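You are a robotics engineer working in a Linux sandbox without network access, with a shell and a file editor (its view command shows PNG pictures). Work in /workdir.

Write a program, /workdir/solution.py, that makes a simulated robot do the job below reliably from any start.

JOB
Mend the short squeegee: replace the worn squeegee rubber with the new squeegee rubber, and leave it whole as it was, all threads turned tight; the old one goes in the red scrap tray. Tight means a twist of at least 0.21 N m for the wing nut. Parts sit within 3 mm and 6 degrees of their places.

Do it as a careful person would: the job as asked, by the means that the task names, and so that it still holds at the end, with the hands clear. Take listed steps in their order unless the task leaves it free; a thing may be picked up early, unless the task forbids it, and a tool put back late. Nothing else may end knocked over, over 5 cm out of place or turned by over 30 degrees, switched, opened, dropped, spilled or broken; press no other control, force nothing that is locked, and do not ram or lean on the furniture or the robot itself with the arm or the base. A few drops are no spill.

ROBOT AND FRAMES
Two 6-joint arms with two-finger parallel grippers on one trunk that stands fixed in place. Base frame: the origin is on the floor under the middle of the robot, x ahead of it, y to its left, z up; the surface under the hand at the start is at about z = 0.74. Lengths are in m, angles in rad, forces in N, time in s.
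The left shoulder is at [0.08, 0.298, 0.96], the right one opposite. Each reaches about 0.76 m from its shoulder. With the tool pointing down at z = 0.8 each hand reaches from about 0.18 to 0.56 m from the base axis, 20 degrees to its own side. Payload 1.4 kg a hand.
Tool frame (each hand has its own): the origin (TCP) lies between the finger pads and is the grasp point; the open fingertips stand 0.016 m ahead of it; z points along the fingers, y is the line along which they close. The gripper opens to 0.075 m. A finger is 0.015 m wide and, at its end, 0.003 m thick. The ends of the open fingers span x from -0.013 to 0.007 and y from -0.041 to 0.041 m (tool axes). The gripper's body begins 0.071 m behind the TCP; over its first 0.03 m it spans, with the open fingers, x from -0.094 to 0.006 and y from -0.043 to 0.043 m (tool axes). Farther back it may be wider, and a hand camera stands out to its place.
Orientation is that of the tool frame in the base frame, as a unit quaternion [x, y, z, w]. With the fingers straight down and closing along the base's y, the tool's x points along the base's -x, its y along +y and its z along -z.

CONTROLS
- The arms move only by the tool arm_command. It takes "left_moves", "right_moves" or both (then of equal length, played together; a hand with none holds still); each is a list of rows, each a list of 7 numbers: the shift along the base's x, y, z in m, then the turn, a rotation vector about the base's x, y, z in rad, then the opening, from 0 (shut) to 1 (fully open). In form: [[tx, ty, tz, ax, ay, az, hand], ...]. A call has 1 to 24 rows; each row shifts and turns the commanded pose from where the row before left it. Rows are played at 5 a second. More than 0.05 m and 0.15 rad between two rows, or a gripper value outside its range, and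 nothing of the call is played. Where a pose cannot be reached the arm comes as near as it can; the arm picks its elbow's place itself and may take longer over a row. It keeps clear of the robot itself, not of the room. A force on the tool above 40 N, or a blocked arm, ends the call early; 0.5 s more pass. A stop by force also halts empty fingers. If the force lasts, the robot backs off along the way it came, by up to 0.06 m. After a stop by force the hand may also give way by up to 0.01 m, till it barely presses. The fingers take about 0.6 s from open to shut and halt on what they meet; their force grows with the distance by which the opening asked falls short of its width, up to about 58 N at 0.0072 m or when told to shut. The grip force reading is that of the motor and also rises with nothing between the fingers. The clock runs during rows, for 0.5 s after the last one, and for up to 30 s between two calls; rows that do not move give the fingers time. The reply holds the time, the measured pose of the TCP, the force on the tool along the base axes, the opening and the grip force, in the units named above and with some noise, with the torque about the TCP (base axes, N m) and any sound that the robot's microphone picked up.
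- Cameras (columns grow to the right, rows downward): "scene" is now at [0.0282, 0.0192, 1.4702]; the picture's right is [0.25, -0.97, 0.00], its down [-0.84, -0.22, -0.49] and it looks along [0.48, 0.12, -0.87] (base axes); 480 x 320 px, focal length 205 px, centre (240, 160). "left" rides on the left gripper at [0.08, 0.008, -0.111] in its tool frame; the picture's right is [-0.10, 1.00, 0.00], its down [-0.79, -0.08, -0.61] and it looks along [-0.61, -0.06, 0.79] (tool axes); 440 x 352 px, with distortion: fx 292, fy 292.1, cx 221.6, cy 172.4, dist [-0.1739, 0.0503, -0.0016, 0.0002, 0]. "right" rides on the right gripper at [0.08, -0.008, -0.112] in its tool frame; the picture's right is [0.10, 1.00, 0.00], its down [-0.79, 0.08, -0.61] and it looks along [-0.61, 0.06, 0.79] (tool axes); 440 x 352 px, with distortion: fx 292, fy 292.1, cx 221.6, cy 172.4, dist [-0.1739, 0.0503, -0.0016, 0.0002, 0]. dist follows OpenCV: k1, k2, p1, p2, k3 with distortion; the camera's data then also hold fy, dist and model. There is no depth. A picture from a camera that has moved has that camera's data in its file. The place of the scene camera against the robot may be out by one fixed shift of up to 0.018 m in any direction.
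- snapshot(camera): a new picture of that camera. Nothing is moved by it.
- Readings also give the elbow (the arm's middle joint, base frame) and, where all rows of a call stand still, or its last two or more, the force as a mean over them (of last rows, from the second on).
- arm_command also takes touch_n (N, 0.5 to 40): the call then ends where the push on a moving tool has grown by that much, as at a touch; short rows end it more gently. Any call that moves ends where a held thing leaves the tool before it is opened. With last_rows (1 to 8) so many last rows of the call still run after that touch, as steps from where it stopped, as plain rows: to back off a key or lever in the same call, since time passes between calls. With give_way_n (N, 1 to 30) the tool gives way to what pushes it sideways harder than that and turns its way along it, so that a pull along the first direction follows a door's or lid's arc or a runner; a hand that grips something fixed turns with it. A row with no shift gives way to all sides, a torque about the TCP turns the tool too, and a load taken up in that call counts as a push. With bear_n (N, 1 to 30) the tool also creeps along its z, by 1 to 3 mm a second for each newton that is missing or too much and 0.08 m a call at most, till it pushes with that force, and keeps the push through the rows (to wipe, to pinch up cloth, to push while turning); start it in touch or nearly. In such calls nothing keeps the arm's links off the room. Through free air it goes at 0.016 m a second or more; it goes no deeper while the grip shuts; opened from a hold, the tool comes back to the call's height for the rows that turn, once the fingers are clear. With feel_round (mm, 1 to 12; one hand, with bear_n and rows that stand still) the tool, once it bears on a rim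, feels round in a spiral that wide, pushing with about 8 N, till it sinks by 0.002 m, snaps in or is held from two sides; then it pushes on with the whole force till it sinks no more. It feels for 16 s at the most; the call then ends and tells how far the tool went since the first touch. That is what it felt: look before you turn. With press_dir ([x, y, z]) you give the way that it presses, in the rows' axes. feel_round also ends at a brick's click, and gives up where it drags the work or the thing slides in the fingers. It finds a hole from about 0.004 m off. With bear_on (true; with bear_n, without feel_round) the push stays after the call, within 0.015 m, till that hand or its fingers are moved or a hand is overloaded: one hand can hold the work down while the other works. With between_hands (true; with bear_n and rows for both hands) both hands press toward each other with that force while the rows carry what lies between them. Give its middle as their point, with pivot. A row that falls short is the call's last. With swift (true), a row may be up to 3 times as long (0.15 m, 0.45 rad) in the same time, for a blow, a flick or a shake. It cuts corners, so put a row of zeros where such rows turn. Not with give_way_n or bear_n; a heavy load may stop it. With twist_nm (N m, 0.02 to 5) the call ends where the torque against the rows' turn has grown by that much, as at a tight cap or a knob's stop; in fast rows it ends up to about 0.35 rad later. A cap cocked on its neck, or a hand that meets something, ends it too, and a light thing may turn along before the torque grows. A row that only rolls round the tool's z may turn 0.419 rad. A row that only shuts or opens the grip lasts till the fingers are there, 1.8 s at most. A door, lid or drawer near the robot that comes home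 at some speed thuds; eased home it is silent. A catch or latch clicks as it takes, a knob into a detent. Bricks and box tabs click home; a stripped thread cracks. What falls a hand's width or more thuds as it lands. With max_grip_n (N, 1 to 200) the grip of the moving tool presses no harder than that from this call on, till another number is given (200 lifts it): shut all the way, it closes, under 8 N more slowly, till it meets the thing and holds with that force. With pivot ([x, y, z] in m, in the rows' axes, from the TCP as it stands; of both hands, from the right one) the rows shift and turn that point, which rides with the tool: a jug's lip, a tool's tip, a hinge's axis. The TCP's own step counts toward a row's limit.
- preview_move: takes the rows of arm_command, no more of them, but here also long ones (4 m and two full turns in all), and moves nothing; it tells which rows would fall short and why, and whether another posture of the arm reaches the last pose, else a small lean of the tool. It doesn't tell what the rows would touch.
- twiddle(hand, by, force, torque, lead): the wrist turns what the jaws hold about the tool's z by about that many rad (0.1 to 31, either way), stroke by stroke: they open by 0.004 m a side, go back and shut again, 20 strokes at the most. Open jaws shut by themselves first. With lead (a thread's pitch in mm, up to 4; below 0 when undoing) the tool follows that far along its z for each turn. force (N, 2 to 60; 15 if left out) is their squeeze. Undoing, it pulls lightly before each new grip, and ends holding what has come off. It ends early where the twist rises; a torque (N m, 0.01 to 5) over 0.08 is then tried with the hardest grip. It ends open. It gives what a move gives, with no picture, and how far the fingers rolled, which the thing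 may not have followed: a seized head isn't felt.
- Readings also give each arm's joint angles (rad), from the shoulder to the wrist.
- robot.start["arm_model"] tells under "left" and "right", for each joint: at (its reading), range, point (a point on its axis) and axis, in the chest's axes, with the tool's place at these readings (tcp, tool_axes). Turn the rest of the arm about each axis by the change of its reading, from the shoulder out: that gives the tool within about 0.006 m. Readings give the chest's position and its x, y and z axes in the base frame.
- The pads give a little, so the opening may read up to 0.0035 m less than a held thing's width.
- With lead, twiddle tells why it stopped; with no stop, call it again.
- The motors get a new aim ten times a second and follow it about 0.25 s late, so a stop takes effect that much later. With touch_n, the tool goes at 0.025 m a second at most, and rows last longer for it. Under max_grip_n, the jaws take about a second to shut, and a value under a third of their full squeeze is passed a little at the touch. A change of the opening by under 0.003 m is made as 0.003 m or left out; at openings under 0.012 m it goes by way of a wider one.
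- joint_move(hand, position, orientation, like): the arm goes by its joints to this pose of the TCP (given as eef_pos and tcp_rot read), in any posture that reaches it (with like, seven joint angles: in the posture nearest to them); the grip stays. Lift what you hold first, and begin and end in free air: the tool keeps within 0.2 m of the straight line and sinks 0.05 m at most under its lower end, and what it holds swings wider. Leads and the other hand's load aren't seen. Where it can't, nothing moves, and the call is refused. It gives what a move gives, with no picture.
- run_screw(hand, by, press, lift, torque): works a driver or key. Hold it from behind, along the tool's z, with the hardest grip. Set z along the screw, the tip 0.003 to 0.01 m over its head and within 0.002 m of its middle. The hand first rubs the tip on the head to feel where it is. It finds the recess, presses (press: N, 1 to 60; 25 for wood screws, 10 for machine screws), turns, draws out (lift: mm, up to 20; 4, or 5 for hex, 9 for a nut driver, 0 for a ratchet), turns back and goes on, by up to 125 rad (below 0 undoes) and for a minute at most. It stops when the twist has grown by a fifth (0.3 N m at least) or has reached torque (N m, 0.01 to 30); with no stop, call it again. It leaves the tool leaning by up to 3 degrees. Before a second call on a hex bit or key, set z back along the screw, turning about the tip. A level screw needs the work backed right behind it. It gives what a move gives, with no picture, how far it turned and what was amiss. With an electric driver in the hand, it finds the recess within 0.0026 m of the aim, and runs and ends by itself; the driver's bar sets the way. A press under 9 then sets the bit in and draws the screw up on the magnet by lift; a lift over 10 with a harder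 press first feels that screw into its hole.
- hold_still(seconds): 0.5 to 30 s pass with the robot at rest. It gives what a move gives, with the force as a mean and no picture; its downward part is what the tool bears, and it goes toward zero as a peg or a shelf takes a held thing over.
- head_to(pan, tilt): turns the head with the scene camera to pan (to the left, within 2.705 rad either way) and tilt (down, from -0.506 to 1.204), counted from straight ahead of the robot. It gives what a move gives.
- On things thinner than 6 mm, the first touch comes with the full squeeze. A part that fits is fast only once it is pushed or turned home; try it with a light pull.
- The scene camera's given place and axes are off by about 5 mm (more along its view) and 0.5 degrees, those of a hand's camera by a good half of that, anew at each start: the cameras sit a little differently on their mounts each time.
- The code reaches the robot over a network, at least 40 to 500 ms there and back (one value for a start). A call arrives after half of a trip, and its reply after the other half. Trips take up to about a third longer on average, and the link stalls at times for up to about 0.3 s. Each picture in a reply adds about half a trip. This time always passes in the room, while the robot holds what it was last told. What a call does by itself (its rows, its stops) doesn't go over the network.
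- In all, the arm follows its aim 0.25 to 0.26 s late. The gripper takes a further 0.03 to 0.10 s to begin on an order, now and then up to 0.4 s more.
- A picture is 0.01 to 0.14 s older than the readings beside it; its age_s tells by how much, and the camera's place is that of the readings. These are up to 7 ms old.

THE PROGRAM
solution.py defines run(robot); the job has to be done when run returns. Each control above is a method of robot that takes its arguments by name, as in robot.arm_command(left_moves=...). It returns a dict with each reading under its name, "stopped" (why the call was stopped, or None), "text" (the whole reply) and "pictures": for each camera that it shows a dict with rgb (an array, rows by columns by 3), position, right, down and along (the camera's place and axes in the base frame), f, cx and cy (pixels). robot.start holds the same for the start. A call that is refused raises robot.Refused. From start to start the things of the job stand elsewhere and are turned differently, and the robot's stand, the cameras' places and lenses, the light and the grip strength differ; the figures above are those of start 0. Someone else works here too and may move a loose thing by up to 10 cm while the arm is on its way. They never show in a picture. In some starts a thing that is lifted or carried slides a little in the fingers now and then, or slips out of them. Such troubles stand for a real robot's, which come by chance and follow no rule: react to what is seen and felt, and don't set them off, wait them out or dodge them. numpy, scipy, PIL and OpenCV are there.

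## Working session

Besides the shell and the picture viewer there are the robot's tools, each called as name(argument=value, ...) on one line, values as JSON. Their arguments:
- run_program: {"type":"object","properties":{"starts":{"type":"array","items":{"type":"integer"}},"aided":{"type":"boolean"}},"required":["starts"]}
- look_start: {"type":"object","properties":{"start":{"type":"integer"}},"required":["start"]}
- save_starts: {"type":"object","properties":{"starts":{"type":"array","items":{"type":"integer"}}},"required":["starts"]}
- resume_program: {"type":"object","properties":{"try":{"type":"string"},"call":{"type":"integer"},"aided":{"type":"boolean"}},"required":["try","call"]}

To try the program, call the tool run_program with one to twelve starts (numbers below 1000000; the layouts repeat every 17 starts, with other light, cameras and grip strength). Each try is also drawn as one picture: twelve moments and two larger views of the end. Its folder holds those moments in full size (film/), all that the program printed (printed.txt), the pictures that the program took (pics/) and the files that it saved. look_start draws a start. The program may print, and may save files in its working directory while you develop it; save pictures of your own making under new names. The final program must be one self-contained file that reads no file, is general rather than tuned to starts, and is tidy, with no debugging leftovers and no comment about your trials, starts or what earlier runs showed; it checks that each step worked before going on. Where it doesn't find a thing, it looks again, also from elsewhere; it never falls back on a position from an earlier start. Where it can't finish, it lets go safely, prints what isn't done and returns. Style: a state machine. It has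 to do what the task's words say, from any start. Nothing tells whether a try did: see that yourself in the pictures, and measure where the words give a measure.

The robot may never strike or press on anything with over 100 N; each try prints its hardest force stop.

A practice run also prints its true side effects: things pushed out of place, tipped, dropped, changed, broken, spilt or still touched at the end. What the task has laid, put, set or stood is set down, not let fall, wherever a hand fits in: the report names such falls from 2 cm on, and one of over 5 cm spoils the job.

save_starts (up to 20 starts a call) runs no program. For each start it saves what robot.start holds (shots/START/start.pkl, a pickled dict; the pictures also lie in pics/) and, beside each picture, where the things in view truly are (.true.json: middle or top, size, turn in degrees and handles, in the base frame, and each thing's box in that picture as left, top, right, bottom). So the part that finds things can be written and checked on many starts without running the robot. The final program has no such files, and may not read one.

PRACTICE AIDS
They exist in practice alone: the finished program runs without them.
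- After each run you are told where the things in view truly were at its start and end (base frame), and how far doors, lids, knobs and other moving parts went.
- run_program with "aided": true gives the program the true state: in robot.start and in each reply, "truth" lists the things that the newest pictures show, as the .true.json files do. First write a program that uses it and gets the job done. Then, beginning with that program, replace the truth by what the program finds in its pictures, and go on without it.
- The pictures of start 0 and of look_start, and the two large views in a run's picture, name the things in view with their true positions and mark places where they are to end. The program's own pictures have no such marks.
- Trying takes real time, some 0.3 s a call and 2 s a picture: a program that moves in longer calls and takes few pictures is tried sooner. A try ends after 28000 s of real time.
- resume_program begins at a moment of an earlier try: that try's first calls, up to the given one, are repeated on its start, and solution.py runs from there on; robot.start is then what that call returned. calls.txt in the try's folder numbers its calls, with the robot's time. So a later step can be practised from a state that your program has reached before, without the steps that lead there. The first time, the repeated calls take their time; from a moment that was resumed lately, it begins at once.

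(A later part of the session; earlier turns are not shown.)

```bash
cd /workdir; ls; wc -l src/*; cat src/a_base.py src/d_arm.py
```

```text
__pycache__
build.sh
core.py
dev.py
devlib.py
e1.py
e2.py
e3.py
e4.py
e5.py
ed.py
kin.py
lg.sh
mont.py
my
pics
runs
shots
solution.py
src
src_dbg
start0
t_ba.py
t_bar.py
t_body.py
t_cal.py
t_col.py
t_fing.py
t_fing2.py
t_kin.py
t_map.py
t_nf.py
t_nf2.py
t_nut.py
t_off.py
t_post.py
t_reach.py
t_reach2.py
t_reach3.py
t_reg.py
t_sl.py
t_slab.py
t_st.py
t_st2.py
t_stud.py
t_tip.py
t_tray.py
t_wide.py
t_z.py
vis.py
zoom.py
  143 src/a_base.py
  320 src/b_view.py
  172 src/c_board.py
  244 src/d_arm.py
  193 src/e_cell.py
  271 src/f_parts.py
  594 src/g_job.py
 1937 total
"""Mends the short squeegee.

The wing nuts and the clamp bar come off and are set aside, the worn rubber goes into the scrap tray, the new one
goes onto the studs, and bar and nuts go back on; the nuts are turned until they hold the twist.

The arms' readings are too rough for this, so the grain of the work board is mapped first. Every later picture
from a hand's camera is placed on that map, which tells where the fingers and the parts truly are.
"""
from collections import Counter

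import cv2
import numpy as np
from scipy.spatial.transform import Rotation

DEG = np.pi / 180

# The work frame has its origin on the board between the two studs, x toward the handle, y along the bar, z up.
# BOARD_TOP is its height in the base frame; the other places are given in it. Lengths are in m.
BOARD_TOP = 0.749
BOARD_FRONT, BOARD_BACK, BOARD_END = -0.165, 0.105, 0.36
BENCH_TOP = -0.009
INNER_ROW, OUTER_ROW = -0.08, -0.13

# The parts' shapes; *_HALF are half sizes.
HOLDER_BOX = (np.array([-0.036, -0.092, 0.0]), np.array([0.068, 0.092, 0.036]))
PLATE_TOP, HANDLE_X = 0.006, 0.047
STUD_Y, STUD_TOP = 0.045, 0.036
RUBBER_HALF, RUBBER_HOLE_X = np.array([0.0225, 0.08, 0.0045]), 0.0115
RUBBER_TOP = PLATE_TOP + 2 * RUBBER_HALF[2]
BAR_HALF = np.array([0.011, 0.08, 0.004])
BAR_TOP = RUBBER_TOP + 2 * BAR_HALF[2]
TRAY_HALF, TRAY_FLOOR = np.array([0.045, 0.1, 0.012]), 0.004
HUB_TOP, WING_PEAK, WING_END = 0.009, (0.0112, 0.0187), (0.0152, 0.0177)

# The threads. TIGHT (N m) leaves a margin over the 0.21 asked for, since the wrist's friction blurs the reading.
PITCH, THREAD_START = 0.001, 0.029
THREAD_CLEARED = THREAD_START + 0.0012
TIGHT = 0.42
NUT_STIFFNESS, WRIST_STIFFNESS = 0.65, 9.7

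# The hands. TIP is how far the fingertips stand ahead of the TCP; forces are in N.
TIP = 0.016
FULL_OPEN, SWING_OPEN = 0.075, 0.043
LIGHT_GRIP, FULL_GRIP, HARD_PUSH = 22, 200, 12
LEAN = 10 * DEG
GRIP_HEIGHT, CARRY_HEIGHT, BEAR_DOWN = 0.003, 0.047, 0.008
TRIM_LIMIT = np.repeat([0.012, 0.08], 3)


class Trouble(Exception):
    """A step did not work."""


# ---------------------------------------------------------------- geometry

def turn(w):
    return cv2.Rodrigues(np.asarray(w, float))[0]


def turn_of(R):
    return Rotation.from_matrix(R).as_rotvec()


def frame(p=(0, 0, 0), R=np.eye(3)):
    T = np.eye(4)
    T[:3, :3], T[:3, 3] = R, p
    return T


def twist(x):
    return frame(x[:3], turn(x[3:6]))


def flat_frame(x, y, z, yaw):
    return frame((x, y, z), turn((0, 0, yaw)))


def inv(T):
    return frame(-T[:3, :3].T @ T[:3, 3], T[:3, :3].T)


def apply(T, P):
    return np.asarray(P) @ T[:3, :3].T + T[:3, 3]


def gap(A, B):
    """Shift and turn, in the outer axes, that lead from pose B to pose A."""
    return np.r_[A[:3, 3] - B[:3, 3], turn_of(A[:3, :3] @ B[:3, :3].T)]


def nudged(T, d):
    return frame(T[:3, 3] + d[:3], turn(d[3:6]) @ T[:3, :3])


def yaw_of(T):
    return np.arctan2(-T[0, 1], T[1, 1])


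def wrap(angle, period=2 * np.pi):
    return (angle + period / 2) % period - period / 2


def tool_frame(pose):
    """A pose is (x, y, z, yaw, lean): the point between the fingertips, and the lean toward the camera."""
    R = turn((0, 0, pose[3])) @ turn((0, -pose[4], 0)) @ np.diag([-1.0, 1.0, -1.0])
    return frame(pose[:3], R)


def pose_of(T, near):
    """The pose of a tool frame, with its yaw taken close to near."""
    yaw = near + wrap(yaw_of(T) - near)
    return np.r_[T[:3, 3], yaw, np.arctan2(T[:2, 2] @ (np.cos(yaw), np.sin(yaw)), -T[2, 2])]


def tilt_of(T):
    return np.arccos(np.clip(T[2, 2], -1, 1))


def level(T):
    return flat_frame(*T[:3, 3], yaw_of(T))


def apart(A, B):
    """How far two frames are from each other, their turn counted at the distance of a stud."""
    return np.linalg.norm(gap(A, B) * np.repeat([1, STUD_Y], 3))


def unit(v):
    return v / np.linalg.norm(v, axis=-1, keepdims=True)


def disk(r):
    return cv2.getStructuringElement(cv2.MORPH_ELLIPSE, (2 * r + 1, 2 * r + 1))


def ramp(x, lo, hi):
    return np.clip((x - lo) / (hi - lo), 0, 1).astype(np.float32)


def sample(image, uv):
    return cv2.remap(image, uv.astype(np.float32), None, cv2.INTER_LINEAR, borderMode=cv2.BORDER_REPLICATE)


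# ---------------------------------------------------------------- the arms

class Chain:
    """The joints of one arm; its tool frames lie between the fingertips."""

    def __init__(self, model, chest):
        self.used = [i for i, axis in enumerate(model["axis"]) if np.linalg.norm(axis) > 0.5]
        self.at = np.array(model["at"])[self.used]
        self.range = np.array(model["range"])[self.used]
        self.points = apply(chest, np.array(model["point"])[self.used])
        self.axes = unit(np.array(model["axis"], float)[self.used]) @ chest[:3, :3].T
        axes = Rotation.from_matrix(np.array(model["tool_axes"]).T).as_matrix()
        self.tool = chest @ frame(model["tcp"], axes) @ frame((0, 0, TIP))

    def forward(self, q):
        T, axes, points = np.eye(4), [], []
        for axis, point, angle in zip(self.axes, self.points, q - self.at):
            axes.append(T[:3, :3] @ axis)
            points.append(apply(T, point))
            R = turn(axis * angle)
            T = T @ frame(point - R @ point, R)
        T = T @ self.tool
        return T, np.c_[np.cross(axes, T[:3, 3] - points), axes].T

    def inverse(self, T, q):
        """The joint angles for T, from the guess q, and whether they reach it."""
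        for _ in range(40):
            now, J = self.forward(q)
            e = gap(T, now)
            if abs(e).max() < 2e-5:
                return q, True
            step = np.linalg.solve(J.T @ J + 2e-6 * np.eye(6), J.T @ e)
            q = q + step * min(1.0, 0.4 / abs(step).max())
            q[2] = max(q[2], 0.05)
        return q, False


class Hand:
    """One arm. It learns from its pictures how its true poses differ from its readings."""
    # Joint offsets, sag of three joints, the work frame's place, the tool's seat against its camera.
    SPREAD = np.r_[[0.04] * 6, [0.04] * 3, [0.02] * 3, 0.004, 0.004, 0.06, [0.0008] * 3, [0.005] * 3]

    def __init__(self, robot, side):
        self.robot, self.side = robot, side
        self.sign = 1 if side == "left" else -1
        start = robot.start
        self.chain = Chain(start["arm_model"][side], frame(start["chest position"], np.array(start["chest axes"]).T))
        self.note(start)
        self.aim, self.opening = self.read, self.width
        self.mount = inv(self.read) @ View(start["pictures"][side]).read
        self.load = None
        self.parked = False
        self.pose = np.zeros(5)
        self.forget()

    def forget(self):
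        """Begins with the plain readings."""
        self.work = frame((0, 0, -BOARD_TOP))
        self.camera_shift = np.eye(4)
        self.errors, self.unread = np.zeros(len(self.SPREAD)), np.zeros(6)
        self.sights, self.tone = [], None
        self.take_pose()

    def note(self, reply):
        def value(name):
            return reply[f"{self.side}_{name}"]

        self.reply = reply
        self.read = frame(value("eef_pos"), Rotation.from_quat(value("tcp_rot")).as_matrix()) @ frame((0, 0, TIP))
        self.q = np.array(value("joint angles"))[self.chain.used]
        self.width = value("width")
        self.force = np.array(reply.get(f"{self.side}_mean force", value("ft_force")))
        self.moment = np.array(value("moment"))

    # -- readings and true poses

    def bend(self, J):
        return self.errors[:6] + np.r_[0, self.errors[6:9] * J[2, 1:4], 0, 0]

    def model(self, read, q):
        """The true pose at a reading, and its derivative by the errors."""
        plain, J = self.chain.forward(q)
        bent, K = self.chain.forward(q + self.bend(J))
        outer = twist(self.errors[9:15]) @ self.work
        T = outer @ bent @ inv(plain) @ read @ twist(self.errors[15:])
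        K = np.kron(np.eye(2), outer[:3, :3]) @ K
        lever = np.eye(6)
        lever[:3, 3:] = np.cross(T[:3, 3], np.eye(3))
        return T, np.c_[K, K[:, 1:4] * J[2, 1:4], lever, np.kron(np.eye(2), T[:3, :3])]

    def reading_for(self, T, q):
        """The reading at which the tool truly is at T, its joint angles, and whether the arm gets there."""
        bent = inv(twist(self.errors[9:15]) @ self.work) @ T @ inv(twist(self.errors[15:]))
        q, reached = self.chain.inverse(bent, q)
        now, J = self.chain.forward(q)
        q = q - self.bend(J)
        return self.chain.forward(q)[0] @ inv(now) @ bent, q, reached

    def believed(self):
        return self.model(self.read, self.q)[0]

    def where(self):
        """The tool's true pose: the readings, and what the last picture showed beyond them."""
        return nudged(self.believed(), self.unread)

    def bears(self):
        """Whether the tool presses down by more than the joints' friction shows."""
        return self.force[2] > 4.5

    def spans(self, part):
        """Whether the fingers are as far apart as the part is wide."""
        return -0.0035 < self.width - part.width < 0.0015

    def twisting(self):
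        """The torque with which the wrist strives to turn clockwise, its own friction included."""
        return (self.moment[2] - gap(self.aim, self.read)[5] * WRIST_STIFFNESS) / 2

    def learn(self, rounds=2):
        noise = np.repeat([0.001, 0.003], 3)
        for _ in range(rounds):
            A, g = np.diag(self.SPREAD ** -2.0), -self.errors / self.SPREAD ** 2
            for k, (view, q) in enumerate(self.sights):
                T, J = self.model(view.read @ inv(self.mount), q)
                e = gap(self.tool_in(view), T) / noise
                J = J / noise[:, None]
                weight = 1 / (1 + e @ e / 30) if k < len(self.sights) - 1 and len(self.sights) > 8 else 1.0
                A, g = A + weight * J.T @ J, g + weight * J.T @ e
            self.errors = self.errors + np.linalg.solve(A, g)

    def tool_in(self, view):
        return view.T @ inv(self.mount) @ self.camera_shift

    def picture(self):
        """A picture, with the camera's pose as the readings suggest it."""
        view = View(self.robot.snapshot(camera=self.side)["pictures"][self.side])
        view.T = self.model(view.read @ inv(self.mount), self.q)[0] @ inv(self.camera_shift) @ self.mount
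        view.tone = self.tone
        return view

    def calibrate_camera(self, views):
        """Finds where the fingertips are before the camera: they alone stay dark in all pictures. Tells whether it did."""
        view, image = views[-1], np.percentile([darkness(v) for v in views], 30, axis=0).astype(np.float32)
        saved, outline = view.T, finger_outline(self.width)
        view.T = self.mount
        uv, normal = outline_pixels(view, np.eye(4), outline)
        steps = np.stack(np.meshgrid(*[np.arange(-20, 21)] * 2), -1).reshape(-1, 1, 2)
        contrast = sample(image, uv + steps - 2 * normal) - sample(image, uv + steps + 2 * normal)
        best = steps[np.argmax(np.clip(contrast, -30, 30).sum(1)), 0]
        guess = frame(self.mount[:3, :2] @ (best / view.f) * inv(self.mount)[2, 3])
        x, share = fit_outline([(view, image, lambda T: outline, None)], lambda y: guess @ twist(y),
                               np.repeat([0.004, 0.004], 3), (5, 3, 2, 2))
        view.T = saved
        if share > 0.75:
            self.camera_shift = guess @ twist(x)
        return share > 0.75

    # -- reach

    def shoulder(self):
        return apply(self.work, self.chain.points[0] + (0, 0, 0.04))

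    def bearing(self, point):
        """The direction from the shoulder to a point; the wrist turns equally far to both sides of it."""
        return np.arctan2(*(point[:2] - self.shoulder()[:2])[::-1])

    def cant(self, pose):
        """The small turn toward the shoulder that keeps the elbow bent at the edge of the arm's reach."""
        arm = apply(tool_frame(pose), (-0.044, 0, -0.25)) - self.shoulder()
        return unit(np.cross(arm, (0, 0, 1))) * np.clip((np.linalg.norm(arm) - 0.522) / 0.25, 0, 0.1)

    def frame_of(self, pose):
        return nudged(tool_frame(pose), np.r_[0, 0, 0, self.cant(pose)])

    def guess_joints(self, pose):
        bearing = self.bearing(pose)
        return np.array([-self.sign * (bearing - yaw_of(self.work)), 0.7, 1.3, 1.1, np.pi / 2, self.sign * (pose[3] - bearing)])

    def margin(self, pose):
        """How far the joints stay from their limits and the elbow from straight; below zero, out of reach."""
        _, q, reached = self.reading_for(self.frame_of(pose), self.guess_joints(pose))
        spare = np.minimum(q - self.chain.range[:, 0], self.chain.range[:, 1] - q) - 0.05
        return min(spare.min(), (spare[2] - 0.1) / 4 - np.linalg.norm(self.cant(pose))) if reached else -1.0

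    # -- moving

    def take_pose(self):
        """Goes on from where the tool is."""
        self.pose = np.r_[pose_of(self.where(), self.sign * (self.q[5] - self.q[0]) + yaw_of(self.work))[:4], self.pose[4]]
        self.trim = gap(self.model(self.aim, self.q)[0], self.frame_of(self.pose))

    def send(self, rows, **options):
        """Plays rows. Returns why they ended early, or None."""
        for k in range(0, len(rows), 24):
            self.note(self.robot.arm_command(**{f"{self.side}_moves": np.asarray(rows[k:k + 24]).tolist()}, **options))
            why = self.reply["stopped"] or ("out of reach" if "out of reach" in self.reply["text"] else None)
            if why:
                self.note(self.robot.hold_still(seconds=0.5))
                self.aim = self.read
                self.take_pose()
                return why
        return None

    def rows_to(self, pose, trim, pace, spin):
        """The rows that lead to pose. They are rounded as the robot rounds them, so that aim stays its commanded pose."""
        delta, q, rows, back = pose - self.pose, self.q, [], frame((0, 0, -TIP))
        n = int(np.ceil(max(np.linalg.norm(delta[:3]) / pace, np.linalg.norm(delta[3:]) / spin, 1)))
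        last = self.aim @ back
        lag = gap(self.reading_for(nudged(self.frame_of(self.pose), self.trim), q)[0] @ back, last)
        for s in np.arange(1, n + 1) / n:
            aim, q, _ = self.reading_for(nudged(self.frame_of(self.pose + s * delta), self.trim + s * (trim - self.trim)), q)
            step = gap(nudged(aim @ back, -lag * (1 - s)), last)
            parts = int(np.ceil(max(np.linalg.norm(step[:3]) / 0.049, np.linalg.norm(step[3:]) / max(0.148, spin * 1.04), 1)))
            step = np.r_[(step[:3] / parts).round(4), (step[3:] / parts).round(3)]
            rows += [np.r_[step, min(1.0, self.opening / FULL_OPEN)]] * parts
            last = nudged(last, step * parts)
        self.pose, self.trim, self.aim = pose, trim, last @ inv(back)
        return rows

    def move(self, *poses, trim=None, pace=0.035, spin=0.14, rest=0, **options):
        """Goes through the poses in straight lines. Returns why it ended early, or None."""
        rows = []
        for pose in poses:
            rows += self.rows_to(np.array(pose, float), self.trim if trim is None else trim, pace, spin)
        rows += [np.r_[np.zeros(6), rows[-1][6]]] * rest
        if spin > 0.15:
            options["swift"] = True
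        return self.send(rows, **options)

    def miss(self):
        return gap(self.frame_of(self.pose), self.where())

    def correct(self, pose, gain=(0.7, 0.7, 0.8)):
        """Goes on to pose, making up for most of what the tool now misses."""
        trim = self.trim + self.miss() * np.r_[gain, 0.6, 0.6, 0.6]
        return self.move(pose, trim=np.clip(trim, -TRIM_LIMIT, TRIM_LIMIT), pace=0.004, rest=2)

    def jaws(self, opening, **options):
        self.opening = opening
        return self.send([np.r_[np.zeros(6), min(1.0, opening / FULL_OPEN)]], **options)

    def shifted(self, x=0.0, y=0.0, z=0.0, yaw=0.0):
        return self.pose + (x, y, z, yaw, 0)
```

```bash
cd /workdir; cat src/e_cell.py; cat t_body.py
```

```text
# ---------------------------------------------------------------- the workplace

class Cell:
    """The two hands, the board's map, and looking."""
    # The left hand's poses for mapping the board: x, y, z and yaw in degrees. The right hand's are mirrored.
    SURVEY = [(-0.07, 0.03, 0.15, 0), (-0.07, 0.1, 0.14, -40), (-0.03, 0.06, 0.11, -90), (-0.05, 0.2, 0.12, -80),
              (-0.07, 0.24, 0.13, 0), (-0.01, 0.14, 0.08, 30), (-0.085, 0.08, 0.07, 0), (-0.085, 0.0, 0.07, -90)]

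    def __init__(self, robot):
        self.robot = robot
        self.hands = [Hand(robot, "left"), Hand(robot, "right")]
        self.board = Board()

    def other(self, hand):
        return self.hands[hand is self.hands[0]]

    def park(self, hand):
        """Takes a hand up and aside."""
        p = apply(twist(hand.errors[9:15]) @ hand.work, (0.24, 0.36 * hand.sign, BOARD_TOP + 0.19))
        self.rise(hand, 0.065)
        hand.unread = np.zeros(6)
        hand.move((*p, yaw_of(hand.work), 0), trim=np.zeros(6), pace=0.045, spin=0.2)
        hand.parked = True

    def find_squeegee_from_afar(self):
        """Sets the work frame roughly, from the head's camera."""
        for head in (None, (0.0, 1.0), (0.35, 0.95), (-0.35, 0.95), (0.0, 0.7)):
            if head:
                for hand in self.hands:
                    if not hand.parked:
                        self.park(hand)
                self.robot.head_to(pan=head[0], tilt=head[1])
            view = View(self.robot.snapshot(camera="scene")["pictures"]["scene"])
            view.T = frame((0, 0, -BOARD_TOP)) @ view.read
            ground = np.stack(np.meshgrid(np.linspace(0.2, 0.65, 40), np.linspace(-0.4, 0.4, 60), 0), -1).reshape(-1, 3)
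            uv = view.pixels(ground)
            ground, (u, v) = ground[view.inside(uv)], uv[view.inside(uv)].round().astype(int).T
            bright = view.lightness[v, u] > np.percentile(view.lightness[v, u], 60) - 0.3
            warm = view.warmth[v, u] > np.percentile(view.warmth[v, u][bright], 10) + 0.2
            if (bright & warm).sum() < 50:
                continue
            view.tone = view.tone_at(ground[bright & warm])
            T, fit = find_pattern([view], BAR_TOP, (0.42, 0.0), 0.35, np.arange(-45, 46, 3) * DEG, SQUEEGEE_PATTERN, 0.003)
            if fit > 0.45:
                for hand in self.hands:
                    hand.work = inv(frame((0, 0, BOARD_TOP - BAR_TOP)) @ T)
                    hand.take_pose()
                return
        raise Trouble("the squeegee was not found")

    def rebase(self, origin, scale=1.0):
        self.board.rebase(origin, scale)
        for hand in self.hands:
            hand.work = inv(origin) @ hand.work
            hand.learn(3)
            hand.take_pose()

    def centre_on_bar(self):
        """Ties the work frame and its scale to the clamp bar as it lies on the studs."""
        rough, _ = find_pattern(self.board.views, BAR_TOP, (0, 0), 0.04, np.arange(-8, 8.1) * DEG, SQUEEGEE_PATTERN, 0.001)
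        rough[2, 3] = 0

        def place(x):
            return rough @ flat_frame(x[0], x[1], 0, x[2]) @ np.diag([1 + x[3]] * 3 + [1]) @ frame((0, 0, BAR_TOP - BAR_HALF[2]))

        shots = [(v, darkness(v), box_shape(v, BAR_HALF), v.hidden) for v in self.board.views
                 if v.inside(v.pixels([(0, -0.03, BAR_TOP), (0, 0.03, BAR_TOP)])).any()]
        x, share = fit_outline(shots, place, (0.004, 0.004, 0.03, 0.03), (8, 6, 4, 2, 2))
        if share < 0.4:
            raise Trouble("the clamp bar was not made out")
        self.rebase(rough @ flat_frame(x[0], x[1], 0, x[2]), 1 + x[3])

    def finger_mask(self, hand, view):
        T, mask = hand.tool_in(view), np.zeros((view.h, view.w), np.uint8)
        for s in (-1, 1):
            for (z0, back0, thick0), (z1, back1, thick1) in (((0.001, -0.007, 0.004), (-0.02, -0.025, 0.008)),
                                                             ((-0.02, -0.025, 0.008), (-0.07, -0.07, 0.03))):
                P = [(x, s * (hand.width / 2 + y), z) for z, back, thick in ((z0, back0, thick0), (z1, back1, thick1))
                     for x in (back, 0.007) for y in (-0.0005, thick)]
                cv2.fillConvexPoly(mask, cv2.convexHull(view.pixels(apply(T, P)).round().astype(np.int32)), 1)
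        mask[int(view.pixels(apply(T, (0.007, 0, -0.075)))[1]):] = 1
        return cv2.dilate(mask, disk(2))

    def within_reach(self, hand, pose):
        """The pose, drawn toward the shoulder as far as needed."""
        pose = np.array(pose, float)
        for _ in range(20):
            if hand.margin(pose) > 0.05:
                break
            pose[:2] += 0.015 * unit((hand.shoulder() - pose[:3])[:2])
        return pose

    def survey(self):
        """Maps the board with both hands' cameras, and learns the arms' errors on the way."""
        front = np.stack(np.meshgrid(np.linspace(-0.14, -0.05, 20), np.linspace(-0.3, 0.3, 60), 0), -1).reshape(-1, 3)
        first = max(self.hands, key=lambda h: h.margin((-0.06, 0, 0.15, 0, 0)))
        for hand in (first, self.other(first)):
            s, hand.parked = hand.sign, False
            for x, y, z, yaw in self.SURVEY:
                hand.move(self.within_reach(hand, (x, s * y, z, s * yaw * DEG, 0)), rest=1)
                view = hand.picture()
                if hand.tone is None:
                    view.tone = hand.tone = view.tone_at(front)
                view.hidden = self.finger_mask(hand, view)
                if not self.board.views:
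                    T, fit = find_pattern([view], BAR_TOP, (0, 0), 0.07, np.arange(-12, 12.1, 1) * DEG, SQUEEGEE_PATTERN, 0.001)
                    if fit < 0.3:
                        continue
                    view.T = inv(frame((0, 0, -BAR_TOP)) @ T) @ view.T
                    view.mark_wood(0.006)
                elif not self.board.locate(view, 0.06 if len(hand.sights) < 3 else 0.025):
                    continue
                self.board.views.append(view)
                hand.sights.append((view, hand.q))
                self.board.adjust(3 if len(self.board.views) < 5 else 0)
                if len(self.board.views) == 3:
                    self.centre_on_bar()
                hand.learn(3)
            if len(hand.sights) < 5 or not hand.calibrate_camera([view for view, _ in hand.sights]):
                raise Trouble(f"the {hand.side} hand could not find its bearings")
            hand.learn(3)
            if hand is first:
                self.park(hand)
        self.board.adjust(4)
        self.centre_on_bar()

    def look(self, hand):
        """A picture. It is sure where the board told its camera's pose; else that rests on the readings."""
        view = hand.picture()
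        guess = view.T
        for reach in (0.008, 0.02):
            view.T = guess
            if self.board.locate(view, reach) and np.linalg.norm(gap(view.T, guess) * np.repeat([1, 0.2], 3)) < 0.015:
                view.sure = True
                break
        else:
            view.T = guess
        view.hidden = self.finger_mask(hand, view)
        view.tool = hand.tool_in(view)
        hand.unread = gap(view.tool, hand.believed())
        return view

    def check(self, hand, why):
        """Raises Trouble where a move ended early or the load has left the fingers."""
        part = hand.load
        if part and why:
            hand.jaws(0)
        if part and hand.width < 0.002:
            hand.load = None
            part.T = flat_frame(*(hand.where() @ part.held)[:2, 3], 0, yaw_of(hand.where() @ part.held))
            part.lost = True
            raise Trouble(f"the {part.name} slipped out of the fingers")
        if why:
            raise Trouble(f"the {hand.side} arm was stopped: {why}")

    def rise(self, hand, height):
        """Goes straight up to at least that height; a load goes in short steps, so that it draws off the studs freely."""
        if not hand.load and hand.pose[2] < height - 0.002:
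            self.check(hand, hand.move(np.r_[hand.pose[:2], height, hand.pose[3:]], trim=hand.trim / 2, pace=0.008))
        for _ in range(12):
            if hand.where()[2, 3] > height - (0.003 if hand.load else 0.01):
                break
            self.check(hand, hand.correct(hand.shifted(z=np.clip(height - hand.pose[2], 0, 0.007)), (0.8, 0.8, 0.5)))

    def travel(self, hand, pose, opening=None):
        """Goes up, across and down to pose, with the other hand out of the way."""
        other = self.other(hand)
        if not other.parked:
            self.park(other)
        hand.parked = False
        height = CARRY_HEIGHT + GRIP_HEIGHT if hand.load else 0.065
        self.rise(hand, height)
        hand.opening = hand.opening if opening is None else opening
        hand.unread = np.zeros(6)
        above = np.r_[pose[:2], max(height, pose[2]), pose[3:]]
        trim = np.r_[0, 0, np.clip(hand.trim[2] / 2, 0, 0.004), 0, 0, 0]
        pace, spin = (0.015, 0.14) if hand.load else (0.03, 0.25)
        self.check(hand, hand.move(above, trim=trim, pace=pace, spin=spin, rest=1))
        if pose[2] < height - 1e-6:
            self.check(hand, hand.move(pose, pace=0.006, rest=1))

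    def lower(self, hand, pose):
        """Goes down to pose in short steps, or until something bears the hand. Returns how far above pose it is."""
        for _ in range(int((hand.pose[2] - pose[2]) / 0.003) + 4):
            arrived = hand.pose[2] < pose[2] + 1e-6
            step = np.r_[pose[:2], max(pose[2], hand.pose[2] - 0.003), pose[3:]]
            self.check(hand, hand.correct(step, (0.4, 0.4, 0.6 * arrived)))
            lag = -hand.miss()[2]
            if hand.bears() and lag > 0.003 or lag > 0.008 or step[2] == pose[2] and (lag < 0.002 or hand.bears()):
                break
        return hand.where()[2, 3] - pose[2]


import pickle,re,numpy as np,collections
from core import *
from scipy.optimize import differential_evolution
D=pickle.load(open('runs/041_start38/reach.pkl','rb'))
print(collections.Counter(re.sub(r'[\d.,\[\]-]+','',t.split(';')[0])[:90] for *_,t in D).most_common())
keep=[(s,p,T,t) for s,p,T,t in D if 'fall short' not in t or "robot's body" in t]
y=np.array(["robot's body" in t and bool(re.search(r'row [\d, ]*4 \(',t)) for *_,t in keep])
Ts=np.array([T for _,_,T,_ in keep]); sg=np.array([1 if s=='left' else -1 for s,*_ in keep])
print(len(y),y.mean())
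def clear(x):
    # spheres on the tool against a box with front x0, top z0
    z0=x[0]; out=[]
    for px,pz,r in np.reshape(x[1:],(-1,3)):
        P=Ts[:,:3,3]+Ts[:,:3,0]*px+Ts[:,:3,2]*pz
        dx,dz=P[:,0]-0.1,P[:,2]-z0
        out.append(np.hypot(np.maximum(dx,0),np.maximum(dz,0))+np.minimum(np.maximum(dx,dz),0)-r)
    return np.min(out,0)
def cost(x): return np.logaddexp(0,np.where(y,1,-1)*clear(x)/0.002).mean()
if __name__=='__main__':
  for n,b in ((2,[(0.04,0.14),(-0.16,-0.06),(0,0.15),(-0.14,0),(-0.16,-0.06),(0,0.15)]),(3,[(0.04,0.14),(-0.16,-0.06),(0,0.15),(-0.14,0),(-0.16,-0.06),(0,0.15),(-0.1,0.1),(-0.25,0),(0,0.15)])):
    r=differential_evolution(cost,[(0.7,1.0)]+b,seed=0,maxiter=300,tol=1e-4)
    c=clear(r.x); print(n,r.x.round(3),r.fun,'errors',((c<0)!=y).sum(),'worst missed',np.sort(c[y])[-6:].round(3),'worst false',np.sort(c[~y])[:4].round(3))
  for i in np.argsort(-c*y)[:8]: print(keep[i][0],keep[i][1].round(3),c[i].round(3),keep[i][3][:120])
```

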